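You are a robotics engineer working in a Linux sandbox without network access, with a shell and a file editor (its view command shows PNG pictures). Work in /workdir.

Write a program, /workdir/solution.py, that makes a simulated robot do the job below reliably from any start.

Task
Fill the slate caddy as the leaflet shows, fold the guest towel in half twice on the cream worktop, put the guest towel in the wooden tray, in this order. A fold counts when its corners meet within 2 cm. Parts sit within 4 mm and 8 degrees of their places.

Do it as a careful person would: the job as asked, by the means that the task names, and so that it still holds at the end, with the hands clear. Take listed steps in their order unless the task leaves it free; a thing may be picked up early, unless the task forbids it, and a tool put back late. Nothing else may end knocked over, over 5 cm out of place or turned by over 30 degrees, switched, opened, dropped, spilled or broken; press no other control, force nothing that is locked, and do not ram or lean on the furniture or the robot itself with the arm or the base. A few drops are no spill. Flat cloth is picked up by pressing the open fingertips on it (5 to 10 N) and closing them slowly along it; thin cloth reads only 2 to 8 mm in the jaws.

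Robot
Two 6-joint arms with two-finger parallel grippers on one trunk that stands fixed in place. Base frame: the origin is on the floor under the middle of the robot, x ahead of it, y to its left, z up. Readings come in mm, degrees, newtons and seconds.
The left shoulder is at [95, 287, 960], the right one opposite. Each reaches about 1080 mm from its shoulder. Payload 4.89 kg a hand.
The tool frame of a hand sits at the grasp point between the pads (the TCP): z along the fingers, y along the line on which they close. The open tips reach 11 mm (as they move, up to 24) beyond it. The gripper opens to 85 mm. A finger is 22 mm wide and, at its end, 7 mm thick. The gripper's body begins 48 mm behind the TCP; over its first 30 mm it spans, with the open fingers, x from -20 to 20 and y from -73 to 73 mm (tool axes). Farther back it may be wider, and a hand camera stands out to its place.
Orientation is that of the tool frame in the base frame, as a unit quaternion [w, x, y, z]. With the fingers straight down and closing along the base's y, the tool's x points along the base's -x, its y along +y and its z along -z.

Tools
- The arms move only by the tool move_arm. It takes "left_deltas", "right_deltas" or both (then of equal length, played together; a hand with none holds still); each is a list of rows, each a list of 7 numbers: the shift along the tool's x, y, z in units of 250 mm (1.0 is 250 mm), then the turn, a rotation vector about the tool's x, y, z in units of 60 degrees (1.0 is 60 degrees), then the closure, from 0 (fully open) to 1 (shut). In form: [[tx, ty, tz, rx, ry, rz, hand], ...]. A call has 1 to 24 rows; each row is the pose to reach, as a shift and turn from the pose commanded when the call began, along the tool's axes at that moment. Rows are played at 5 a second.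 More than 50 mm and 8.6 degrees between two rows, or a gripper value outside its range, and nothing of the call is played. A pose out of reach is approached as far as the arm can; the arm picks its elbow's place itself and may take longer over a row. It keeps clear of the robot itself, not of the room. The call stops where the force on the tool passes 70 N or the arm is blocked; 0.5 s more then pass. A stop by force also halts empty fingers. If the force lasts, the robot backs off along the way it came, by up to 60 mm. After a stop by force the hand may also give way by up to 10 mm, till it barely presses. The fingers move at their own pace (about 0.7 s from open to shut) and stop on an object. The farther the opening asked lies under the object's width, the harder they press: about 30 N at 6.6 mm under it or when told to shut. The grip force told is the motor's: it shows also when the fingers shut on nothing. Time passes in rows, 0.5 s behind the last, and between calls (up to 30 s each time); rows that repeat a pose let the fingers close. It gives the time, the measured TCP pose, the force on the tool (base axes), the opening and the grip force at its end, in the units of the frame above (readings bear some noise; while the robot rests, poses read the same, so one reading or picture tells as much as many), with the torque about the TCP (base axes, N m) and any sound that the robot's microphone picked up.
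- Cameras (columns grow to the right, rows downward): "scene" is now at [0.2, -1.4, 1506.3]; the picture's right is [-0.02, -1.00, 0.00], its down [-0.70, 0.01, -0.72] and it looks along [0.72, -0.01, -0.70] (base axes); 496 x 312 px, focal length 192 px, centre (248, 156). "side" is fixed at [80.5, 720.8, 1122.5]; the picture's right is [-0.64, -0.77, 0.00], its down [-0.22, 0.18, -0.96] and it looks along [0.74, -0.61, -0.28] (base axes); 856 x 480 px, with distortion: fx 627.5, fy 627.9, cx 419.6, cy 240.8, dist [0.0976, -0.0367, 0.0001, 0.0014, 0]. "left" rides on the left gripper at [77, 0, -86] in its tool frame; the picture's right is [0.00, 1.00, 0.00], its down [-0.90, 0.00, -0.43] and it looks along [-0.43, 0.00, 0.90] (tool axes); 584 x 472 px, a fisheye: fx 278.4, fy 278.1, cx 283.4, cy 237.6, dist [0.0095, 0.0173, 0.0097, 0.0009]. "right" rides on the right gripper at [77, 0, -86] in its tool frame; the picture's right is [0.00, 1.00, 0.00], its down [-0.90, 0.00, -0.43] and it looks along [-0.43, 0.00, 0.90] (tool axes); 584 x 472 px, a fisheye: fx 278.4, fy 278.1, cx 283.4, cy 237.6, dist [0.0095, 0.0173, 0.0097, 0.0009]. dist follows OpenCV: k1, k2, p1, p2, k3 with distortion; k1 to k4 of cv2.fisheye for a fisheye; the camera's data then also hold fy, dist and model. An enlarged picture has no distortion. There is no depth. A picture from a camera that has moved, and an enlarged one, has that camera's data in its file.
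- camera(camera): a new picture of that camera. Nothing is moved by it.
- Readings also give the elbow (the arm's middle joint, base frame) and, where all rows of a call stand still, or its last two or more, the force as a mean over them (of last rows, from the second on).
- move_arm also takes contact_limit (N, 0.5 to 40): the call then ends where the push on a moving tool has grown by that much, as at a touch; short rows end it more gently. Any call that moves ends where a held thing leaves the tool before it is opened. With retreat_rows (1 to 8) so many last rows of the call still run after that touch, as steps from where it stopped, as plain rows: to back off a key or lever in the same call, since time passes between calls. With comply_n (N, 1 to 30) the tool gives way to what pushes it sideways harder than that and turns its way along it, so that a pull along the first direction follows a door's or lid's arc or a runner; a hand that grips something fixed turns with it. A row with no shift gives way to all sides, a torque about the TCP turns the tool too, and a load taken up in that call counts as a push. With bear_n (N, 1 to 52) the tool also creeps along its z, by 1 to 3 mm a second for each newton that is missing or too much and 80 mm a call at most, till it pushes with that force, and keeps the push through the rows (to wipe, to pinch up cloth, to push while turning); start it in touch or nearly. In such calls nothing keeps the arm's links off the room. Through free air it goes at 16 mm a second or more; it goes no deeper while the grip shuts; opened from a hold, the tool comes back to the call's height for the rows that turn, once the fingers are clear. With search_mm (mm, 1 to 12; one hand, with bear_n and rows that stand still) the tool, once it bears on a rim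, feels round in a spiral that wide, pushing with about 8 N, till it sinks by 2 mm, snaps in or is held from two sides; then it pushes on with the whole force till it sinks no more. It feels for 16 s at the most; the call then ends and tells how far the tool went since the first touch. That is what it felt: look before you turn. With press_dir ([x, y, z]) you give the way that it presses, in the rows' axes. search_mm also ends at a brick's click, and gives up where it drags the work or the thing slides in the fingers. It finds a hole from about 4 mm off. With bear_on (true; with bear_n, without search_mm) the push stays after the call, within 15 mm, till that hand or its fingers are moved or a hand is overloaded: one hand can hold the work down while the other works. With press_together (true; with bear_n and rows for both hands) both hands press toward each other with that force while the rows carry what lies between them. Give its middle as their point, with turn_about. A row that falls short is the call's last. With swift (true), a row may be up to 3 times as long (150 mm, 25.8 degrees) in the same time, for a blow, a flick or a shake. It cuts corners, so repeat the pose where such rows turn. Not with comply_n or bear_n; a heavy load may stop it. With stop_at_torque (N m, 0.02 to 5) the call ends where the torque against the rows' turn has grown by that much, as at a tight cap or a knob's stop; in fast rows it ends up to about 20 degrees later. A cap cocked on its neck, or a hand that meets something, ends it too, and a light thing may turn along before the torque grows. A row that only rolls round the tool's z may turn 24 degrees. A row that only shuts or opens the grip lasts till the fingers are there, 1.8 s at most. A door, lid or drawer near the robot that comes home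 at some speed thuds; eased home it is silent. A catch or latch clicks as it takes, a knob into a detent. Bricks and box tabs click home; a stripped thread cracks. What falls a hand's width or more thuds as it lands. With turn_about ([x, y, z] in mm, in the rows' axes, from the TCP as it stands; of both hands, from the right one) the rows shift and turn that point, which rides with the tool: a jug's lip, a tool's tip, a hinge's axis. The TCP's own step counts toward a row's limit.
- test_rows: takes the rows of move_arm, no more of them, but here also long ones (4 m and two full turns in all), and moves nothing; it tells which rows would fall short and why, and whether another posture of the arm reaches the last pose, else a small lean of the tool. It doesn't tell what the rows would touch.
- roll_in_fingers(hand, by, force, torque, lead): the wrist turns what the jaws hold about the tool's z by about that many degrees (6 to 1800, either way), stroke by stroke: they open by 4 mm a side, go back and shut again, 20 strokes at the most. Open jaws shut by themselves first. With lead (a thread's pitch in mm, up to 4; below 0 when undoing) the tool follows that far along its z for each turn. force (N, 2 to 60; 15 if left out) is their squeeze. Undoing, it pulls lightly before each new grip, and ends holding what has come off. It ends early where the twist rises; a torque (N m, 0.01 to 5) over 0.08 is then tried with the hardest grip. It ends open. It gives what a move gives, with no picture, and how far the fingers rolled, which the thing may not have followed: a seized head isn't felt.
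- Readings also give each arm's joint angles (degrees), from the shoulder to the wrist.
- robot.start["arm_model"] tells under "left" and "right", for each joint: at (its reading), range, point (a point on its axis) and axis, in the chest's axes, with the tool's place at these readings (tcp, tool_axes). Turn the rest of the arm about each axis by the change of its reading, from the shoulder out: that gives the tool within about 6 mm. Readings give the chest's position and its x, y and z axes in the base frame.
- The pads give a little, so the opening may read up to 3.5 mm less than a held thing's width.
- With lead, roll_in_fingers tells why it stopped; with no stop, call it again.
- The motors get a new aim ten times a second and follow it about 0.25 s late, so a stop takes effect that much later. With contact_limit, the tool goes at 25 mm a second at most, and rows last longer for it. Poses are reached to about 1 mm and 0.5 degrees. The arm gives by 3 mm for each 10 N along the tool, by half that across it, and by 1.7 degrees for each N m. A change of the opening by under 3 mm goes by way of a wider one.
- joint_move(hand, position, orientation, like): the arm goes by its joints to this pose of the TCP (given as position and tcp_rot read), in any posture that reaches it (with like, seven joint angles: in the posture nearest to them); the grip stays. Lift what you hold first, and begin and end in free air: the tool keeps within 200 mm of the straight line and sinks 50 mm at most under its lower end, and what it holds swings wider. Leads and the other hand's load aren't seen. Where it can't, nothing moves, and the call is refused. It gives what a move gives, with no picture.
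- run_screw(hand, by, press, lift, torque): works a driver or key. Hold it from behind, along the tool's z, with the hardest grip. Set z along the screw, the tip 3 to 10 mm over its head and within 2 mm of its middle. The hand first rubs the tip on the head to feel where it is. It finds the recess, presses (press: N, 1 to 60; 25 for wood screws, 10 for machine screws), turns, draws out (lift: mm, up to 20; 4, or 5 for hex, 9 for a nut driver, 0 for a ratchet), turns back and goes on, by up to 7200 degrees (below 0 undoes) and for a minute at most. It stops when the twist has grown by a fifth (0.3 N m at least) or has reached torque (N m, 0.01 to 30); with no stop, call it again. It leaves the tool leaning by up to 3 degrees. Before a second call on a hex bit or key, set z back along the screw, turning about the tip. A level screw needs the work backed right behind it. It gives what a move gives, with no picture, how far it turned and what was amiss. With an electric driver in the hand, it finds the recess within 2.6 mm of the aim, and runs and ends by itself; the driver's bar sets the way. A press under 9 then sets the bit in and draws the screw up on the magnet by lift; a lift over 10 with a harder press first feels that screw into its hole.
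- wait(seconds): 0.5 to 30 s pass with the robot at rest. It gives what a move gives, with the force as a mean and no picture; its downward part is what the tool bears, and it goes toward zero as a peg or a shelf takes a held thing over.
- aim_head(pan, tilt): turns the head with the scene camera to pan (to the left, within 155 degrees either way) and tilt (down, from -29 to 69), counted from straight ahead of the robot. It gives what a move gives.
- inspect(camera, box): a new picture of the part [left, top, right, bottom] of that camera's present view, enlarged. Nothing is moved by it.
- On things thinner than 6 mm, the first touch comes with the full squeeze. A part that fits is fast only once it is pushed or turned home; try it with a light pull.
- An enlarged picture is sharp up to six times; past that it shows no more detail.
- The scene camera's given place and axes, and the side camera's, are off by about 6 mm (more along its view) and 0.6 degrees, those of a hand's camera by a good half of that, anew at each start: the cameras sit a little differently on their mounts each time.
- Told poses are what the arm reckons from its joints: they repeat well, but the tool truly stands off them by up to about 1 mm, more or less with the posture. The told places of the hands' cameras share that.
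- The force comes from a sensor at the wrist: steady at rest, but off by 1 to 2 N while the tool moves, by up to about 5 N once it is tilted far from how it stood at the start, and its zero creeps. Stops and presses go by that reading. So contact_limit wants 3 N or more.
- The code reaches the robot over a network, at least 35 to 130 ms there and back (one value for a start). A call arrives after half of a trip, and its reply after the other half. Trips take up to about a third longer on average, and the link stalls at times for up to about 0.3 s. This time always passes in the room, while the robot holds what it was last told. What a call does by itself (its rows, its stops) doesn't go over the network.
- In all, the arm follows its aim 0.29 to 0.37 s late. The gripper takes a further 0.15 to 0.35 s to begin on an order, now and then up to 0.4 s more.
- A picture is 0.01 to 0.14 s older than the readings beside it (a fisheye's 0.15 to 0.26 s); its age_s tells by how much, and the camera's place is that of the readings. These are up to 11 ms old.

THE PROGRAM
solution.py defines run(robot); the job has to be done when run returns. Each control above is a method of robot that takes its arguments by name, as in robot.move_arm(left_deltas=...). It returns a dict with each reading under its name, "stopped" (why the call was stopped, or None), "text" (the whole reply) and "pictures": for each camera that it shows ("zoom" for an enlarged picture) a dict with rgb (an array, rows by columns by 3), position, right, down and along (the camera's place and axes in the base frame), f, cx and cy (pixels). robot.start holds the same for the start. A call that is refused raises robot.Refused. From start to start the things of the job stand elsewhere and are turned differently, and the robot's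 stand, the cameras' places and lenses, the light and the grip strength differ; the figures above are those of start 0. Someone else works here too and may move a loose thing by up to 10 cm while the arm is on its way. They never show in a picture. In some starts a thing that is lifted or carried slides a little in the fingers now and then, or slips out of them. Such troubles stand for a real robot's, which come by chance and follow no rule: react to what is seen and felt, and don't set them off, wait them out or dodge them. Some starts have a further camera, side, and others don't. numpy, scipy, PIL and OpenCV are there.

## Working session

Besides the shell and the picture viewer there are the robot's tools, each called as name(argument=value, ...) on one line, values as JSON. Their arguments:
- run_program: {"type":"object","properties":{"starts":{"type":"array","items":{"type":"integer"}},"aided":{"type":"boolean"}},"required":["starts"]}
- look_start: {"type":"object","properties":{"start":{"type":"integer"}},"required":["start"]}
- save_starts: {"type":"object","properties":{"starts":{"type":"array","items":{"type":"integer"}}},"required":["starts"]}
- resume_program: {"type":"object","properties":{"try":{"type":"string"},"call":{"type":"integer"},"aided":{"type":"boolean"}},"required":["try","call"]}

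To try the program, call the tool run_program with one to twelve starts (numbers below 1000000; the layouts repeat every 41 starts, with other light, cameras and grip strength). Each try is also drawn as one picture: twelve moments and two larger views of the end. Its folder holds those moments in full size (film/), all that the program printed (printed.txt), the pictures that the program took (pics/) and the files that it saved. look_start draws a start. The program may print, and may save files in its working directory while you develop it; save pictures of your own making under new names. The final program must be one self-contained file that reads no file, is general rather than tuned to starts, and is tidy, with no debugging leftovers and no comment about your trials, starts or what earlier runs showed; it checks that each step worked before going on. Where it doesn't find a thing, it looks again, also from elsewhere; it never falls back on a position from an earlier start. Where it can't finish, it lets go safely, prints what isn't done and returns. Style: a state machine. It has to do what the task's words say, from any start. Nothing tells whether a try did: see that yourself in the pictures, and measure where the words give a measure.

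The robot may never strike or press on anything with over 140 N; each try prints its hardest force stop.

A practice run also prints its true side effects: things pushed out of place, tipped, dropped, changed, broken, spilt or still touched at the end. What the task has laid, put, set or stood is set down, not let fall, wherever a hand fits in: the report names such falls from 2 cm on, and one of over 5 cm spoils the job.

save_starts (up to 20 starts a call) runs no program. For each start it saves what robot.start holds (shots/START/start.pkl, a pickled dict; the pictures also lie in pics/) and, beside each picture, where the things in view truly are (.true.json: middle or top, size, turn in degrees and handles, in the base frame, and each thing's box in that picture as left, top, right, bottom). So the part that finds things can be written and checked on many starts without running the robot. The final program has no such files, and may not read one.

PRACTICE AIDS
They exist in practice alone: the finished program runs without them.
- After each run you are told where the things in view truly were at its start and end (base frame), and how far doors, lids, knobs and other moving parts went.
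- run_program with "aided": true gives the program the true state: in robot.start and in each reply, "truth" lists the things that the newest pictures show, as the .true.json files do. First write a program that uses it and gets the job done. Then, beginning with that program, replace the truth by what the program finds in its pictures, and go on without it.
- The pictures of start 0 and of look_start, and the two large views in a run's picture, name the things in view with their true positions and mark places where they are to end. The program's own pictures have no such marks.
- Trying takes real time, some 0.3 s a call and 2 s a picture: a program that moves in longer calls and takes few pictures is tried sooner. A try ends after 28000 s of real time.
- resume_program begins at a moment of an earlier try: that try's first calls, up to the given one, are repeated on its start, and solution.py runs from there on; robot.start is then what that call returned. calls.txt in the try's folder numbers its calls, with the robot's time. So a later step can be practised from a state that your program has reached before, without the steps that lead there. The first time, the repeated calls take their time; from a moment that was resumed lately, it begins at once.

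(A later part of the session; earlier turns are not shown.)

```bash
cd /workdir; cat dev/a_base.py
```

```text
from collections import Counter
from copy import copy
from functools import cached_property
from itertools import islice, permutations, product

import cv2
import numpy as np
from scipy import ndimage
from scipy.optimize import least_squares
from scipy.spatial.distance import cdist
from scipy.spatial.transform import Rotation

HANDS = ("left", "right")
UP = np.array([0.0, 0.0, 1.0])


class Trouble(Exception):
    """A step did not work."""


def unit(v):
    v = np.asarray(v, float)
    return v / max(np.linalg.norm(v), 1e-9)


def dist(a, b):
    return float(np.linalg.norm(np.asarray(a, float) - np.asarray(b, float)))


def heading(degrees):
    return np.array([np.cos(np.radians(degrees)), np.sin(np.radians(degrees))])


def bearing(v):
    return float(np.degrees(np.arctan2(v[1], v[0])))


def wrap(angle, period=360.0):
    return (angle + period / 2) % period - period / 2


def across(v):
    return np.array([-v[1], v[0]])


def at(xy, z):
    return np.array([xy[0], xy[1], z], float)


def turn(rotvec_degrees):
    return Rotation.from_rotvec(np.asarray(rotvec_degrees, float), degrees=True).as_matrix()


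def spin(degrees):
    c, s = heading(degrees)
    return np.array([[c, -s, 0], [s, c, 0], [0, 0, 1.0]])


# ----------------------------------------------------------------------------
# Poses and kinematics
# ----------------------------------------------------------------------------

FINGERS_DOWN = np.diag([-1.0, 1.0, -1.0])
ARM_BASE = {"left": np.array([60.0, 420.0, 960.0]), "right": np.array([60.0, -420.0, 960.0])}
INWARD = {"left": -1.0, "right": 1.0}
UPPER_ARM, FOREARM, WRIST_SIDE, WRIST_OUT, WRIST_TO_TCP = 425.0, 392.1, 133.3, 99.7, 242.0
CAMERA_ON_HAND = np.array([77.0, 0.0, -86.0])
FULL_OPENING = 85.0


class Pose:
    """A place of the TCP with the fingers' direction and opening.

    The fingers point down and are turned by yaw (at 0 they close along y and the hand's
    camera looks ahead); then they lean toward the level vector lean by its length in degrees.
    """

    def __init__(self, p, yaw=0.0, lean=(0.0, 0.0), gap=FULL_OPENING):
        self.p = np.array(p, float)
        self.yaw = float(yaw)
        self.lean = np.array(lean, float)
        self.gap = float(gap)

    @classmethod
    def from_matrix(cls, p, matrix, gap=FULL_OPENING):
        z = matrix[:, 2]
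        lean = unit(z[:2]) * np.degrees(np.arccos(np.clip(-z[2], -1, 1)))
        level = turn([lean[1], -lean[0], 0]).T @ matrix
        return cls(p, bearing(-level[:, 0]), lean, gap)

    @property
    def R(self):
        return turn([self.lean[1], -self.lean[0], 0]) @ spin(self.yaw) @ FINGERS_DOWN

    @property
    def slant(self):
        return float(np.linalg.norm(self.lean))

    def but(self, **changes):
        values = dict(p=self.p, yaw=self.yaw, lean=self.lean, gap=self.gap)
        values.update(changes)
        return Pose(**values)

    def moved(self, shift):
        return self.but(p=self.p + shift)

    def backed(self, length):
        return self.moved(-length * self.R[:, 2])

    def lifted(self, z):
        return self.but(p=at(self.p, z))

    def toward(self, other, t):
        return Pose(self.p + (other.p - self.p) * t, self.yaw + (other.yaw - self.yaw) * t,
                    self.lean + (other.lean - self.lean) * t, self.gap + (other.gap - self.gap) * t)


def outward(hand, p):
    """The direction, in degrees, in which the arm lies when its hand is over p."""
    d = np.asarray(p)[:2] - ARM_BASE[hand][:2]
    side = np.arcsin(min(1.0, WRIST_SIDE / np.linalg.norm(d)))
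    return bearing(d) - INWARD[hand] * np.degrees(side)


def unwound(hand, p, yaw, period=360.0):
    """The equivalent yaw that twists the wrist least."""
    middle = outward(hand, p)
    return middle + wrap(yaw - middle, period)


def posture(hand, pose, spare=8.0):
    """The arm's joints in the base frame (elbow and three at the wrist), or None out of reach."""
    R, base = pose.R, ARM_BASE[hand]
    z = R[:, 2]
    wrist3 = pose.p - WRIST_TO_TCP * z
    if dist(wrist3[:2], base[:2]) < 2 * WRIST_SIDE:
        return None
    u = at(heading(outward(hand, wrist3)), 0)
    n = at(across(u), 0)
    if abs(z @ n) > 0.94:
        return None
    axis = unit(np.cross(z, n))
    wrist2 = wrist3 - WRIST_OUT * axis
    wrist1 = wrist2 - INWARD[hand] * WRIST_SIDE * n
    r, h = (wrist1 - base) @ u, wrist1[2] - base[2]
    span = np.hypot(r, h)
    if not 200 < span < UPPER_ARM + FOREARM - spare:
        return None
    roll = np.degrees(np.arctan2(np.cross(axis, -R[:, 0]) @ z, -axis @ R[:, 0]))
    if abs(roll) > 168 or abs(pose.yaw - outward(hand, wrist3) + roll) > 90:
        return None
    rise = np.arctan2(h, r) + np.arccos((span ** 2 + UPPER_ARM ** 2 - FOREARM ** 2) / (2 * span * UPPER_ARM))
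    elbow = base + UPPER_ARM * (np.cos(rise) * u + np.sin(rise) * UP)
    forearm = np.degrees(np.arctan2((wrist1 - elbow) @ u, (wrist1 - elbow)[2])) % 360
    if forearm + np.degrees(np.arctan2(axis[2], axis @ u)) > 269:
        return None
    return elbow, wrist1, wrist2, wrist3


def reachable(hand, *poses, spare=8.0):
    return all(posture(hand, pose, spare) is not None for pose in poses)


def within_reach(hand, pose, spare=10.0):
    """The pose, leant as little as it takes to reach it: outward, unless its fingers lie level, or else downward."""
    ways = [heading(outward(hand, pose.p))] * (pose.slant < 62) + [-unit(pose.lean)]
    for way in ways:
        for tilt in range(0, 62, 2):
            leant = pose.but(lean=pose.lean + way * tilt)
            if reachable(hand, leant, spare=spare):
                return leant
    raise Trouble(f"the {hand} hand does not reach {pose.p.round()}")


def limbs(hand, pose):
    """Balls (middles and radii) that cover the upper arm, the hand, the wrist and the forearm."""
    joints = posture(hand, pose, spare=0.0)
    if joints is None:
        return None
    elbow, wrist1, wrist2, wrist3 = joints
    x, y, z = pose.R.T
    half = pose.gap / 2 + 6
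    aside = 138 * unit(wrist2 - wrist1)
    rods = [(ARM_BASE[hand] + aside, elbow + aside, 92)]
    rods += [(pose.p + 12 * z + side * half * y, pose.p - 45 * z + side * half * y, 13) for side in (-1, 1)]
    rods += [(pose.p - 70 * z - 52 * y, pose.p - 70 * z + 52 * y, 22),
             (pose.p - 105 * z, wrist3 - 20 * z, 45),
             (pose.p - 115 * z, pose.p + pose.R @ CAMERA_ON_HAND, 22),
             (wrist3, wrist2 + 20 * unit(wrist2 - wrist3), 48),
             (wrist2, wrist1 + 20 * unit(wrist1 - wrist2), 48),
             (wrist1, elbow, 48)]
    middles = np.concatenate([np.linspace(a, b, 10) for a, b, _ in rods])
    return middles, np.repeat([radius for _, _, radius in rods], 10)


def clearance(left, right):
    """The room between the two arms at these poses; negative if they meet or do not reach."""
    a, b = limbs("left", left), limbs("right", right)
    if a is None or b is None:
        return -100.0
    return float((np.linalg.norm(a[0][:, None] - b[0][None], axis=2) - a[1][:, None] - b[1][None]).min())


def tip_length(gap):
    """How far the fingertips stand out beyond the TCP at this opening."""
    return float(np.interp(gap, [0, 20, 35, 51, 68, 85], [24.3, 23.9, 22.8, 20.5, 16.7, 11.0]))


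# ----------------------------------------------------------------------------
# Moving
# ----------------------------------------------------------------------------

class Arms:
    """Turns poses in the base frame into the robot's rows and keeps its latest readings."""

    def __init__(self, robot):
        self.robot = robot
        self.readings = robot.start
        self.aim = {}
        for hand in HANDS:
            squeezing = self.readings[hand + "_finger_force"] > 3
            self.aim[hand] = self.measured(hand).but(gap=0 if squeezing else min(self.width(hand), FULL_OPENING))

    def measured(self, hand):
        w, x, y, z = self.readings[hand + "_tcp_rot"]
        pose = Pose.from_matrix(self.readings[hand + "_position"], Rotation.from_quat([x, y, z, w]).as_matrix())
        return pose.but(yaw=unwound(hand, pose.p, pose.yaw), gap=self.width(hand))

    def width(self, hand):
        return self.readings[hand + "_grip_width"]

    def force(self, hand):
        return np.array(self.readings[hand + "_force"])

    def wait(self, seconds):
        self.readings = self.robot.wait(seconds=seconds)

    def is_off(self, hand):
        pose, aim = self.measured(hand), self.aim[hand]
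        return dist(pose.p, aim.p) > 25 or Rotation.from_matrix(pose.R.T @ aim.R).magnitude() > 0.12

    def resync(self, hand):
        """Takes the measured pose as the one from which the next rows count."""
        pose, old = self.measured(hand), self.aim[hand]
        self.aim[hand] = pose.but(yaw=old.yaw + wrap(pose.yaw - old.yaw), gap=old.gap)

    def play(self, rows, **options):
        """Plays lists of poses, one pose a row. Returns why it was stopped, or None."""
        count = max(len(poses) for poses in rows.values())
        rows = {hand: poses + poses[-1:] * (count - len(poses)) for hand, poses in rows.items()}
        for first in range(0, count, 24):
            deltas = {}
            for hand, poses in rows.items():
                origin, back = self.aim[hand].p, self.aim[hand].R.T
                deltas[hand + "_deltas"] = [
                    [*(back @ (pose.p - origin) / 250).tolist(),
                     *(Rotation.from_matrix(back @ pose.R).as_rotvec(degrees=True) / 60).tolist(),
                     float(np.clip(1 - pose.gap / FULL_OPENING, 0, 1))] for pose in poses[first:first + 24]]
            self.readings = self.robot.move_arm(**deltas, **options)
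            stopped = self.readings["stopped"]
            yielding = "bear_n" in options
            short = False
            for hand, poses in rows.items():
                self.aim[hand] = poses[first:first + 24][-1]
                short |= self.is_off(hand) and not (stopped or yielding)
                self.resync(hand)
            if short:
                note('SHORT',[l for l in self.readings['text'].split('\n') if not l.startswith(('chest','head','t:')) and not any(k in l for k in ('_ft_','_force','_rot','_grip_w'))]) #dev
                raise Trouble("an arm fell short of its pose")
            if stopped:
                return stopped
        return None

    def move(self, goals, step=46.0, rows=1, hold=0, **options):
        """Moves hands together along straight legs; goals holds a pose or a list of poses for each hand."""
        legs = {hand: [self.aim[hand]] + (way if isinstance(way, list) else [way]) for hand, way in goals.items()}
        count = max(len(way) for way in legs.values())
        legs = {hand: way + way[-1:] * (count - len(way)) for hand, way in legs.items()}
        played = {hand: [] for hand in legs}
        for k in range(1, count):
            n = rows
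            for way in legs.values():
                a, b = way[k - 1], way[k]
                angle = np.hypot(b.yaw - a.yaw, dist(a.lean, b.lean))
                n = max(n, int(np.ceil(dist(a.p, b.p) / step)), int(np.ceil(angle / 7.5)))
            for hand, way in legs.items():
                played[hand] += [way[k - 1].toward(way[k], j / n) for j in range(1, n + 1)]
        return self.play({hand: poses + poses[-1:] * hold for hand, poses in played.items()}, **options)
```

```bash
cd /workdir; cat dev/i_fold.py dev/i_job.py
```

```text
# ----------------------------------------------------------------------------
# States: folding the towel and putting it in the tray
# ----------------------------------------------------------------------------

HALF_LENGTH, HALF_WIDTH = 200.0, 140.0
OVERHANG = 23.0
FAR_RELEASE = ((0, 0, 0), (0, 22, 20), (0, 42, 60), (0, 42, 140))


class Sheet:
    """The folded towel as the head sees it: the four straight edges of its outline, and where they meet."""

    def __init__(self, view, height):
        low, high = (lying_outline(view, TABLE_Z + z).flat for z in (2, height))
        away = heading(wrap(cv2.minAreaRect(low.astype(np.float32))[2], 90))
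        edges = {}
        for name, out in (("near", -away), ("far", away), ("left", across(away)), ("right", -across(away))):
            flat = high if name == "far" else low
            depth, along = flat @ out, flat @ across(out)
            points = flat[(depth > depth.mean()) & (np.abs(along - (along.max() + along.min()) / 2) < 0.36 * np.ptp(along))]
            edges[name] = straight_line(points)
        self.corners = {hand: crossing(edges["near"], edges[hand]) for hand in HANDS}
        self.far_corners = {hand: crossing(edges["far"], edges[hand]) for hand in HANDS}
        self.near = np.mean(list(self.corners.values()), axis=0)
        self.along = unit(self.corners["left"] - self.corners["right"])
        self.away = -across(self.along)
        self.widths = np.array([dist(*corners.values()) for corners in (self.corners, self.far_corners)])
        self.lengths = np.array([dist(self.corners[hand], self.far_corners[hand]) for hand in HANDS])
        self.roughness = max(scatter for _, _, scatter in edges.values())

    @property
    def skew(self):
        return bearing(self.away)


class Folding(Spreading):
    """The towel is folded with its corners over the worktop's front edge, where level fingers can clamp them."""

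    sheet = None

    def see_towel(self):
        """Finds the lying towel, wherever it is, and returns a closer view of it."""
        view = self.eyes.zoom(lying_outline(self.overlook(), TABLE_Z).points.mean(axis=0), 480)
        S.keep('sheet%d'%self.folds,view); S.tw('sheet') #dev
        return view

    def fold_anew(self):
        self.folds = 0
        return self.pull_towel_out

    def sweep(self, *places, **options):
        """Moves both hands with the towel between them; a place holds an x and y for each hand, and a height."""
        self.move({hand: [self.spread_pose(hand, at(xy[hand], z)) for xy, z in places] for hand in HANDS}, **options)
        if not self.has_cloth(*HANDS):
            raise Trouble("the towel slipped from the fingers")

    def in_line(self, x):
        return {hand: (self.front + x, self.arms.aim[hand].p[1]) for hand in HANDS}

    def lay_towel(self):
        """Draws the towel's lower half out on the worktop and finds its two corners."""
        self.sweep((self.in_line(10), SPREAD_Z), step=12, hold=5)
        self.sweep(*[(self.in_line(x), z) for x, z in ((20, 1160), (100, 1135), (160, 1100), (265, 985))], step=22, hold=3)
        view = self.eyes.zoom(np.array([self.front + 60, self.fold_y, TABLE_Z]), 480)
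        S.keep('laid',view); S.tw('laid') #dev
        outline = lying_outline(view, TABLE_Z + 2)
        corners = {hand: outline.corner_near(self.in_line(35)[hand], 60) for hand in HANDS}
        note('hems',[c and (c.p,c.angle) for c in corners.values()]) #dev
        if None in corners.values() or abs(dist(*(corner.p for corner in corners.values())) - TOWEL_WIDTH) > 14:
            return self.stretch_towel
        self.hem = {hand: corner.p[:2] for hand, corner in corners.items()}
        return self.fold_lengthwise

    def fold_lengthwise(self):
        """Brings the held corners back onto the lying ones. Let go, a corner falls over by what the fingers held.

        The upper layer is turned a little to the left, since the inner layer of the second fold comes out longer.
        """
        shift = np.mean([self.hem[hand][1] - self.arms.aim[hand].p[1] for hand in HANDS]) + 6
        ends = {hand: np.array([self.hem[hand][0] + 31 - 2.5 * INWARD[hand], self.arms.aim[hand].p[1] + shift])
                for hand in HANDS}
        self.sweep(*[({hand: end + (x, 0) for hand, end in ends.items()}, z)
                     for x, z in ((195, 960), (105, 890), (35, 820), (0, 783))], step=22, hold=2)
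        S.snap(); S.tw('held down') #dev
        self.set_gap(40, *HANDS)
        self.move({hand: self.arms.aim[hand].moved([-20, 0, 45]) for hand in HANDS}, step=15)
        self.folds = 1
        return self.check_fold

    def is_neat(self, sheet):
        """Whether the outline is that of the towel folded so many times; corners that are apart make it larger or askew."""
        width = TOWEL_WIDTH + 5 if self.folds == 1 else HALF_WIDTH
        return (max(abs(sheet.widths - width)) < 18 and -25 < min(sheet.lengths) - HALF_LENGTH
                and max(sheet.lengths) - HALF_LENGTH < 18 and sheet.roughness < 6)

    def misplacement(self, sheet):
        """How far the towel's near left corner is from its place before the worktop's edge."""
        return np.array([self.front - OVERHANG, self.fold_y + TOWEL_WIDTH / 2]) - sheet.corners["left"]

    def check_fold(self):
        self.sheet = sheet = Sheet(self.see_towel(), 15 * self.folds)
        note('sheet',list(sheet.corners.values()),list(sheet.far_corners.values()),'w',sheet.widths,'l',sheet.lengths,'skew',sheet.skew,'rough',sheet.roughness) #dev
        if not self.is_neat(sheet):
            return self.fold_anew
        x, y = self.misplacement(sheet)
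        if self.folds == 1 and -3 < x < 10 and abs(y) < 20 and abs(sheet.skew) < 1.5:
            return self.fold_across
        if self.folds == 2 and -6 < x < 16 and abs(y) < 40 and abs(sheet.skew) < 10:
            return self.stow_towel
        return self.slide_towel

    def slide_towel(self):
        """Slides the folded towel square to the worktop's edge, with its corners over it."""
        sheet = self.sheet
        self.slide(sheet.near, sheet.away, sheet.corners["left"] + self.misplacement(sheet) - (0, sheet.widths[0] / 2), 100)
        return self.check_fold

    def fold_ways(self, near, far, bow):
        """The arcs on which the two hands take the right edge over onto the left one.

        The far hand bows by so many degrees as it comes down, so that the edge that it holds lies over.
        """
        sheet, (left, right) = self.sheet, map(self.sheet.corners.get, HANDS)
        starts = np.array([self.front - 28, right[1] + 14]), right + 183 * sheet.away + 33 * sheet.along
        ends = starts[0] + left - right + (8, -18), left + 174 * sheet.away - (63 - bow / 2) * sheet.along
        ways = {near: [], far: []}
        for angle in (0, 20, 45, 70, 90, 110, 135, 160, 180):
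            (cos, sin), share = heading(angle), angle / 180
            clamp, pinch = (start + (end - start) * (1 - cos) / 2 for start, end in zip(starts, ends))
            lean = (0, 7 * (1 - share) - bow * max(0.0, -cos))
            level = Pose(at(clamp, TABLE_Z + 3 + 100 * sin + 23 * share), angle - 90, (86, 0), 0)
            ways[near].append(within_reach(near, level, spare=0.0))
            ways[far].append(within_reach(far, Pose(at(pinch, TABLE_Z + 35 + 80 * sin + 14 * share), 0, lean, 0)))
        return ways

    def fold_merit(self, near, far, bow):
        """Rates a way to make the second fold by the room for the arms, how level the clamp stays, and the bow."""
        ways = self.fold_ways(near, far, bow)
        last = [within_reach(far, ways[far][-1].moved(shift).but(gap=26)) for shift in FAR_RELEASE]
        pairs = [{near: a, far: b} for a, b in zip(ways[near] + ways[near][-1:] * len(last), ways[far] + last)]
        rooms = [clearance(*map(pair.get, HANDS)) for pair in pairs] + [room_for(far, pose, self.things()) for pose in last]
        return min(8.0, *rooms) + (ways[near][0].slant + ways[near][-1].slant / 2) + bow / 12

    def fold_across(self):
        """One hand clamps the two right corners, the other pinches the first fold's end, and both turn the half over."""
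        arms = self.arms
        near, far, bow = max(((*hands, bow) for hands in (HANDS, HANDS[::-1]) for bow in (36, 24, 12, 0)),
                             key=lambda choice: self.fold_merit(*choice))
        ways = self.fold_ways(near, far, bow)
        note('near',near,'bow',bow,self.fold_merit(near,far,bow)-140,ways[near][-1].slant) #dev
        drift = at(18 * self.sheet.along, 0)
        pinch = ways[far][0].but(gap=44).moved(-drift)
        self.travel({far: pinch.lifted(790), near: READY[near].but(gap=44)})
        if not self.clamp_layers(near, ways[near][0].but(gap=44)):
            return self.check_fold
        self.pinch(far, pinch, 10, 5, drift)
        if not self.has_cloth(*HANDS):
            return self.put_towel_down
        for legs in (slice(1, 5), slice(5, None)):
            self.move({hand: way[legs] for hand, way in ways.items()}, step=20, hold=2)
        S.st('down'); S.keep('down',self.eyes.zoom(np.array([self.front + 80, self.fold_y, TABLE_Z]), 480)); S.tw('down') #dev
        self.folds = 2
        self.set_gap(26, far)
        self.move({far: [within_reach(far, arms.aim[far].moved(shift)) for shift in FAR_RELEASE[1:]]}, step=25)
        self.park(far)
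        self.move({near: arms.aim[near].moved(UP * 6).but(gap=22)}, rows=2)
        return self.check_fold

    def clamp_layers(self, hand, pose):
        """Clamps the overhanging corners of the folded towel. Returns whether the fingers hold them all."""
        self.reach_in({hand: pose})
        self.set_gap(0, hand)
        S.snap(); S.st('clamp'); note('clamped',S.near(self.arms.aim[hand].p,self.arms.aim[hand].R)) #dev
        if self.arms.width(hand) > 3.2 * self.folds:
            return True
        self.set_gap(pose.gap, hand)
        return False

    def over_tray(self, x, y, z, slant=78.0, roll=0.0):
        """The right hand's pose so far along and across the tray, with the towel that it holds in line with the tray."""
        angle = wrap(bearing(self.tray.R[:, 0]), 180)
        p = self.tray.p[:2] + x * heading(angle) + y * across(heading(angle))
        return within_reach("right", Pose(at(p, z), 90 + angle + roll, slant * heading(angle), 0), spare=0.0)

    def stow_towel(self):
        """Clamps the four corners and lifts the towel with level fingers, so that its layers do not shift."""
        pose = Pose([self.front - 28, self.sheet.corners["left"][1] - 20, TABLE_Z + 10], 90, (86, 0), 60)
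        self.travel({"right": READY["right"].but(gap=pose.gap)})
        if not self.clamp_layers("right", pose):
            return self.check_fold
        pose = pose.but(lean=(78, 0), gap=0)
        self.move({"right": [pose.moved(shift) for shift in ((5, 0, 40), (45, 0, 120), (130, 0, 190), (170, 0, 235))]},
                  step=20)
        return self.carry_towel

    def carry_towel(self):
        """Takes the towel over the tray, and makes sure that the tray is still there."""
        start = self.arms.aim["right"]
        track([self.eyes.zoom(self.tray.p, 700)], self.tray, self.things())
        self.move({"right": self.over_tray(100, 5, 985)}, step=25, hold=4)
        view, before = self.eyes.zoom(self.tray.p, 700), self.tray.p
        trust = track([view], self.tray, self.things())
        note('tray',trust,dist(before,self.tray.p),S.err(self.tray),self.arms.width('right')); S.keep('over',view) #dev
        if not self.has_cloth("right"):
            return self.put_towel_down
        if dist(before, self.tray.p) > 10:
            self.move({"right": start}, step=25)
            return self.carry_towel
        return self.lay_in_tray

    def lay_in_tray(self):
        """Lays the towel down from its far end on, and tips the fingers so that the corners come right down."""
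        way = ((85, 5, 945), (45, 16, 910), (-40, 36, 850), (-90, 44, 810), (-98, 48, 795, 66, 6), (-95, 53, 782, 47, 16))
        self.move({"right": [self.over_tray(*place) for place in way]}, step=15, hold=2)
        S.st('in'); S.keep('in',self.eyes.zoom(self.tray.p, 480)); S.tw('in') #dev
        self.set_gap(26, "right")
        return self.check_tray

    def check_tray(self):
        """Checks that the towel has kept its folded size and that the tray's rim shows all round it."""
        view = self.see_towel()
        outline = lying_outline(view, TABLE_Z + 20)
        width, length = sorted(cv2.minAreaRect(outline.flat.astype(np.float32))[1])
        wood = patches(grown(view.coloured("tray"), -1), join=20) or [np.zeros((1, 2))]
        rim = cv2.convexHull(wood[0].astype(np.float32))
        inside = np.mean([cv2.pointPolygonTest(rim, pixel, True) > -6 for pixel in view.project(outline.points).tolist()])
        note('in tray',width,length,inside) #dev
        self.stowed = inside > 0.85 and abs(width - HALF_WIDTH) < 28 and -20 < length - HALF_LENGTH < 50
        return self.check_caddy if self.stowed else self.fold_anew

    def put_towel_down(self):
        """Frees the hands: a towel that hangs is laid out, and one that lies is let go."""
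        if any(self.has_cloth(hand) and self.arms.aim[hand].p[2] > 880 for hand in HANDS):
            return self.drop_towel
        self.let_go(*HANDS)
        return self.examine_towel


# ----------------------------------------------------------------------------
# The state machine
# ----------------------------------------------------------------------------

MOST_VISITS = {"survey": 4, "take_stock": 15, "examine_towel": 45, "pick_towel": 30, "raise_towel": 14, "lay_towel": 9,
               "check_fold": 24, "carry_towel": 8, "check_caddy": 6, "recover": 12}


class Job(Folding):
    """Each state is a method that does one step, checks it and returns the next state."""

    def run(self):
        state, visits = self.survey, Counter()
        state = S.first(self, state) #dev
        while state:
            name = state.__name__
            if S.enter(self, name): return #dev
            visits[name] += 1
            if visits[name] > MOST_VISITS.get(name, 30):
                self.give_up()
                return
            try:
                state = state()
            except Exception as trouble:
                note('EXC',traceback.format_exc()[-500:]) #dev
                print(f"{name}: {trouble}")
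                state = self.recover

    def recover(self):
        for hand in HANDS:
            self.arms.resync(hand)
        if not self.surveyed:
            return self.survey
        return self.recover_part if self.part else self.put_towel_down

    def give_up(self):
        """Puts down what is held, takes the hands away and tells what is not done."""
        try:
            if self.part and self.grip and self.arms.aim[FILLER].gap == 0 and self.holding():
                self.set_part_down()
            elif self.surveyed and self.put_towel_down() == self.drop_towel:
                self.drop_towel()
            self.park()
        except Exception as trouble:
            print(f"The hands could not be cleared: {trouble}")
        undone = [f"the {part.name} is not in the caddy" for part in self.parts if part not in self.seated]
        undone += ["the towel is not folded twice"] * (self.folds < 2) + ["the towel is not in the tray"] * (not self.stowed)
        print("Not done: " + ("; ".join(undone) or "the last check of the caddy") + ".")


def run(robot):
    Job(robot).run()
```

```bash
cd /workdir; tail -60 runs/056_start44/log.txt | cut -c1-260
```

```text
<run_path>.Trouble: the right hand does not reach [ 784. -111.  860.]

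[43 61s] STATE recover
[43 61s] STATE put_towel_down
[44 62s] EXC e 2615, in run
    state = state()
  File "solution.py", line 2589, in put_towel_down
    self.let_go(*HANDS)
    ~~~~~~~~~~~^^^^^^^^
  File "solution.py", line 1973, in let_go
    self.move({hand: within_reach(hand, step) for hand, step in steps.items()}, step=25)
                     ~~~~~~~~~~~~^^^^^^^^^^^^
  File "solution.py", line 172, in within_reach
    raise Trouble(f"the {hand} hand does not reach {pose.p.round()}")
<run_path>.Trouble: the right hand does not reach [ 784. -111.  860.]

[44 62s] STATE recover
[44 62s] STATE put_towel_down
[45 63s] EXC e 2615, in run
    state = state()
  File "solution.py", line 2589, in put_towel_down
    self.let_go(*HANDS)
    ~~~~~~~~~~~^^^^^^^^
  File "solution.py", line 1973, in let_go
    self.move({hand: within_reach(hand, step) for hand, step in steps.items()}, step=25)
                     ~~~~~~~~~~~~^^^^^^^^^^^^
  File "solution.py", line 172, in within_reach
    raise Trouble(f"the {hand} hand does not reach {pose.p.round()}")
<run_path>.Trouble: the right hand does not reach [ 784. -111.  860.]

[45 63s] STATE recover
[45 63s] STATE put_towel_down
[46 64s] EXC e 2615, in run
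    state = state()
  File "solution.py", line 2589, in put_towel_down
    self.let_go(*HANDS)
    ~~~~~~~~~~~^^^^^^^^
  File "solution.py", line 1973, in let_go
    self.move({hand: within_reach(hand, step) for hand, step in steps.items()}, step=25)
                     ~~~~~~~~~~~~^^^^^^^^^^^^
  File "solution.py", line 172, in within_reach
    raise Trouble(f"the {hand} hand does not reach {pose.p.round()}")
<run_path>.Trouble: the right hand does not reach [ 784. -111.  860.]

[46 64s] STATE recover
[46 64s] STATE put_towel_down
[47 65s] EXC e 2615, in run
    state = state()
  File "solution.py", line 2589, in put_towel_down
    self.let_go(*HANDS)
    ~~~~~~~~~~~^^^^^^^^
  File "solution.py", line 1973, in let_go
    self.move({hand: within_reach(hand, step) for hand, step in steps.items()}, step=25)
                     ~~~~~~~~~~~~^^^^^^^^^^^^
  File "solution.py", line 172, in within_reach
    raise Trouble(f"the {hand} hand does not reach {pose.p.round()}")
<run_path>.Trouble: the right hand does not reach [ 784. -111.  860.]

[47 65s] STATE recover
[48 66s] end 87.8
```

```bash
cd /workdir; head -40 runs/056_start44/log.txt | cut -c1-700; cat dev/f_grip.py; grep -n "def park" -A32 dev/g_caddy.py; grep -n "def travel" -A32 dev/g_caddy.py
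```

```text
[0 0s] STATE survey
[6 5s] coarse caddy 1.00 e[1.77 -4.06 0.00] y-0.0
[6 5s] coarse tray 1.00 @[772.9 -442.9 751.0]
[6 5s] STATE calibrate_hands
[18 24s] cal left [-2.05 -0.71 3.25 0.12 -0.10 -0.08] [1.00 1.00 1.00 1.00] e[0.34 0.70 0.00] y-0.3
[18 24s] cal right [-3.17 -2.67 -3.93 0.11 0.04 -0.16] [1.00 1.00 1.00 1.00] @[770.3 -436.2 751.0]
[18 24s] front 595.9
[18 24s] STATE calibrate_head
[22 31s] cal head [-6.52 -7.60 1.90 -0.42 0.08 0.25] [1.00 1.00 1.00]
[22 31s] STATE pick_towel
[26 33s] track caddy 1.00 e[1.03 0.52 0.00] y-0.3
[26 33s]     towel heap [[830 -58 743] [794 -192 743] [808 -278 748] [888 -78 744]] open 0.26 top 804.0
[28 38s] tip [771.1 -28.9 750.0] 85.2 [[775.8 -28.4 750.0] 89.7] nearest true 61.7
[31 45s] pinch l [300, 740, 1060] F[-0.1, -0.4, -0.1] w85.2 r [781, -42, 764] F[-2.4, -0.2, 6.7] w6.5
[31 45s] lifted w 6.50
[35 53s] SHORT [left_position: [299.7, 739.8, 1059.7] left_joint angles: [-72.8, -15.0, 0.0, 115.1, 100.2, 89.8, -22.9] left_elbow: [33.8, 312.7, 1371.1] right_position: [783.5, -50.9, 787.2] right_joint angles: [17.4, 55.1, 0.0, 61.3, 116.6, 89.6, 175.2] right_elbow: [391.1, -309.0, 1202.9] right hand out of reach, approached as far as the arm can: row 2 (row 2: joint 6 at its end (1 is at the shoulder); short by 39.0 mm and 3.0 degrees) right joints allow a turn about the tool's z of: [0.0, -350.0]]
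[35 53s] EXC ({hand: pose.lifted(TABLE_Z + 8)}, contact_limit=4)
    ~~~~~~~~~^^^^^^^^^^^^^^^^^^^^^^^^^^^^^^^^^^^^^^^^^^^^^^^^^^^
  File "solution.py", line 288, in move
    return self.play({hand: poses + poses[-1:] * hold for hand, poses in played.items()}, **options)
           ~~~~~~~~~^^^^^^^^^^^^^^^^^^^^^^^^^^^^^^^^^^^^^^^^^^^^^^^^^^^^^^^^^^^^^^^^^^^^^^^^^^^^^^^^
  File "solution.py", line 269, in play
    raise Trouble("an arm fell short of its pose")
<run_path>.Trouble: an arm fell short of its pose

[35 53s] STATE recover
[35 53s] STATE put_towel_down
[36 55s] EXC e 2615, in run
    state = state()
  File "solution.py", line 2589, in put_towel_down
    self.let_go(*HANDS)
    ~~~~~~~~~~~^^^^^^^^
  File "solution.py", line 1973, in let_go
    self.move({hand: within_reach(hand, step) for hand, step in steps.items()}, step=25)
                     ~~~~~~~~~~~~^^^^^^^^^^^^
  File "solution.py", line 172, in within_reach
    raise Trouble(f"the {hand} hand does not reach {pose.p.round()}")
<run_path>.Trouble: the right hand does not reach [ 784. -111.  860.]

[36 55s] STATE recover


# ----------------------------------------------------------------------------
# Choosing how to hold a part
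# ----------------------------------------------------------------------------

HOVER = 85.0
TRAVEL_Z = 925.0
DRAG = 30.0


def hand_points(pose):
    """Points on the outside of the fingers, the gripper's body and its camera."""
    half, tip = pose.gap / 2, tip_length(pose.gap)
    points = [(a * wide, side * (half + b * thick), tip - back)
              for back, wide, thick in ((0, 11, 7), (13, 11, 8), (26, 11, 10), (37, 11, 17), (45, 14, 25), (54, 14, 32))
              for a in (-1, 0, 1) for b in (0, 0.5, 1) for side in (-1, 1)]
    points += [(x, y * wide, z) for x in (-18, 18) for y in np.linspace(-1, 1, 7)
               for z, wide in ((-48, half + 33), (-65, half / 2 + 50), (-88, 67))]
    points += [(*(42 * heading(angle)), z) for angle in range(0, 360, 30) for z in (-90, -130, -170)]
    points += [CAMERA_ON_HAND + (x, y, z) for x in (-20, 0, 20) for y in (-20, 0, 20) for z in (-20, 8)]
    return np.array(points) @ pose.R.T + pose.p


def room_for(hand, pose, things):
    """The least distance from the hand and the wrist to these things."""
    points, (middles, radii) = hand_points(pose), limbs(hand, pose)
    points, radii = np.vstack([points, middles[-30:]]), np.r_[np.zeros(len(points)), radii[-30:] + 12]
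    return min((thing.room(points) - radii).min() for thing in things)


class Grip:
    """How a part lies in the hand: its foot p and its axes R in the tool's frame.

    The TCP is so high up the part and so far aside of its axis; flat means that the pads lie on its wide faces.
    """

    def __init__(self, part, height, aside, pitch, flat):
        self.R = (spin(90 * flat) @ turn([0, pitch, 0]) @ FINGERS_DOWN).T
        self.p = -self.R @ spin(90 * flat) @ (np.sign(pitch) * aside, 0, height)
        self.width, self.centred = part.size[0 if flat else 1], part.R[2, 2] > 0.9999 and not flat
        self.slid, self.side, self.first_marks = 0.0, None, None

    def hand_pose(self, hand, p, R):
        """The pose at which the hand holds the part with its foot at p and with the axes R."""
        tool = R @ self.R.T
        pose = Pose.from_matrix(p - tool @ self.p, tool, min(self.width + 17, FULL_OPENING))
        return pose.but(yaw=unwound(hand, pose.p, pose.yaw))

    def carry(self, part, pose):
        part.p, part.R = pose.p + pose.R @ self.p, pose.R @ self.R

    def marks(self, view, pose, slid):
        """How the brightness changes up the side of the part that faces the hand's camera, had it slid so far."""
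        points = pose.p + (self.side - slid * self.R[:, 2]) @ pose.R.T
        return unit(np.diff(np.log(view.sample(view.project(points)).sum(axis=2) + 30), axis=1).ravel())

    def note_marks(self, part, view, pose):
        facing = unit(at(self.R[0], 0))
        depth = 0.9 * part.RADIUS if isinstance(part, Bottle) else np.abs(facing) @ part.size / 2
        aside, height = np.mgrid[-0.3 * self.width:0.3 * self.width:0.7, 20:part.size[2] - 4:0.7][..., None]
        self.side = self.p + (depth * facing + aside * self.R[1] + height * UP) @ self.R.T
        self.first_marks = self.marks(view, pose, 0.0)

    def follow_slide(self, view, pose):
        """Finds how far the part's print has slid along the fingers since it was gripped."""
        score, slid = max((self.first_marks @ self.marks(view, pose, slid), slid) for slid in np.arange(-3, 20, 0.25))
        note("  marks",score,slid) #dev
        if score > 0.6 and abs(slid - self.slid) > 1.6:
            self.p, self.slid = self.p - (slid - self.slid) * self.R[:, 2], slid


def like_places(part, p, R):
    """The places (foot and axes) at which the part looks as it does at this one."""
    if not isinstance(part, Bottle):
        return [(p, R), (p, R @ spin(180))]
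    twists = range(0, 360, 15) if R[2, 2] > 0.99 else bearing(R[2]) + np.array([0, 180])
    return [(p, R @ spin(twist)) for twist in twists]


def best_place(hand, grip, places, things, margin=2.0):
    """Of these places for the part, the one at which the hand is most at ease: (cost, place)."""
    best = (np.inf, None)
    for place in places:
        pose = grip.hand_pose(hand, *place)
        cost = pose.slant / 8 + (abs(pose.yaw - outward(hand, pose.p)) / 100) ** 2
        way = [pose.moved(UP * rise) for rise in (0, 15, 35, HOVER)]
        if (cost < best[0] and abs(pose.R[2, 1]) < 0.6 and pose.slant < 66 and reachable(hand, *way)
                and hand_points(pose)[:, 2].min() > TABLE_Z + 4):
            room = min(room_for(hand, step, things) for step in way[:3])
            cost += max(0.0, 9 - room) ** 2 / 8
            if room > margin and cost < best[0]:
                best = (cost, place)
    return best


def grips(part):
    """The grips to try, each after the least that it costs."""
    sides = (False,) if isinstance(part, Bottle) else (False, True)
    if part.standing:
        heights = {min(part.size[2] - 8, 56.0): 0.0, min(part.size[2] - 16, 48.0): 0.5}
        return [(abs(pitch) / 8, extra, Grip(part, height, 0.0, pitch, flat))
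                for pitch in sorted(range(-65, 66, 5), key=abs) for height, extra in heights.items() for flat in sides]
    aside = 30.5 - part.half_thickness
    return [(0.0, abs(off) / 12, Grip(part, part.size[2] / 2 + 9 * heading(pitch)[0] + off, aside, pitch, flat))
            for pitch in range(-145, 146, 10) for off in (0, 9, -9) for flat in sides if abs(pitch) > 20]


def plan_grip(hand, part, goals, things, margin, centred):
    """The best grip that takes the part to one of the goals, with the hand's pose to take it; or None."""
    best, lowest = None, np.inf
    for least, extra, grip in grips(part):
        if least + extra < lowest and (grip.centred or not centred):
            here, place = best_place(hand, grip, like_places(part, part.p, part.R), things, margin)
            there = best_place(hand, grip, goals, things)[0] if here + extra < lowest else np.inf
            if here + there + extra < lowest:
                best, lowest = (grip, grip.hand_pose(hand, *place)), here + there + extra
    return best


def plan_drag(hand, part, things, room_at):
    """The hand's pose on top of a part that cannot be gripped, and the shift that draws the part into the open."""
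    hull = part.world(np.mgrid[-0.5:0.51:1, -0.5:0.51:1, 0:1.1:0.25].reshape(3, -1).T * part.size)
    ways = sorted((at(heading(angle), 0) for angle in range(0, 360, 15)),
                  key=lambda way: -sum(room_at(hull + step * way).min() for step in (8, 24, 48)))
    spot = part.world(UP * min(part.size[2] / 2, 33.0))
    top = spot + UP * (part.half_thickness + tip_length(20))
    yaws = [unwound(hand, top, bearing(part.R[:, 2]) + 90 + off + flip) for off in (0, 25, -25, 50, -50) for flip in (0, 180)]
    for way, yaw in product(ways[:6], [yaw for yaw in yaws if abs(yaw - outward(hand, top)) < 140]):
        pose = within_reach(hand, Pose(top - 7 * way, yaw, gap=20), spare=20.0)
        steps = [pose, pose.moved(DRAG * way), pose.moved(UP * HOVER)]
        if reachable(hand, *steps, spare=0.0) and min(room_for(hand, step, things) for step in steps) > 2:
            return pose, DRAG * way
    return None, None
67:    def park(self, *hands):
68-        """Takes the hands out of the head's view; one that slants first backs off the worktop and rights itself."""
69-        for hand in hands or HANDS:
70-            now = self.arms.aim[hand]
71-            if now.slant > 40:
72-                back = now.backed(45)
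73-                way = [within_reach(hand, back.lifted(max(z, back.p[2]))) for z in (0, 880) if now.p[2] < 950]
74-                self.arms.move({hand: way + [READY[hand].but(gap=now.gap)]}, step=30)
75-        self.travel({hand: PARK[hand].but(gap=self.arms.aim[hand].gap) for hand in hands or HANDS}, z=1000)
76-
77-
78-class Survey(Scene):
79-    def overlook(self):
80-        """Looks over the whole worktop with the head and finds the caddy and the tray again. Returns the view."""
81-        self.park()
82-        view = self.eyes.worktop()
83-        S.keep('stock',view) #dev
84-        track([view], self.tray, self.things())
85-        if not self.track_caddy([view]):
86-            self.look_around(self.caddy)
87-            self.settle_seated()
88-            self.park()
89-        return view
90-
91-    def survey(self):
92-        """Finds the caddy and the tray with the head."""
93-        self.park()
94-        self.eyes.aim_head(pan=0, tilt=42)
95-        view = self.eyes.worktop()
96-        self.eyes.area = worktop_area(view)
97-        for thing in (self.caddy, self.tray):
98-            trust = find([view], thing, self.things())
99-            note('coarse',thing.name,trust,S.err(thing)) #dev
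57:    def travel(self, goals, z=TRAVEL_Z, **options):
58-        """Moves hands to their goals over the tops of the things, and lets them come to rest."""
59-        ways = {}
60-        for hand, goal in goals.items():
61-            now = self.arms.aim[hand]
62-            ways[hand] = [within_reach(hand, pose.lifted(max(pose.p[2], z))) for pose in (now, goal)] + [goal]
63-        stopped = self.arms.move(ways, hold=2, **options)
64-        if stopped:
65-            raise Trouble(stopped)
66-
67-    def park(self, *hands):
68-        """Takes the hands out of the head's view; one that slants first backs off the worktop and rights itself."""
69-        for hand in hands or HANDS:
70-            now = self.arms.aim[hand]
71-            if now.slant > 40:
72-                back = now.backed(45)
73-                way = [within_reach(hand, back.lifted(max(z, back.p[2]))) for z in (0, 880) if now.p[2] < 950]
74-                self.arms.move({hand: way + [READY[hand].but(gap=now.gap)]}, step=30)
75-        self.travel({hand: PARK[hand].but(gap=self.arms.aim[hand].gap) for hand in hands or HANDS}, z=1000)
76-
77-
78-class Survey(Scene):
79-    def overlook(self):
80-        """Looks over the whole worktop with the head and finds the caddy and the tray again. Returns the view."""
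81-        self.park()
82-        view = self.eyes.worktop()
83-        S.keep('stock',view) #dev
84-        track([view], self.tray, self.things())
85-        if not self.track_caddy([view]):
86-            self.look_around(self.caddy)
87-            self.settle_seated()
88-            self.park()
89-        return view
```

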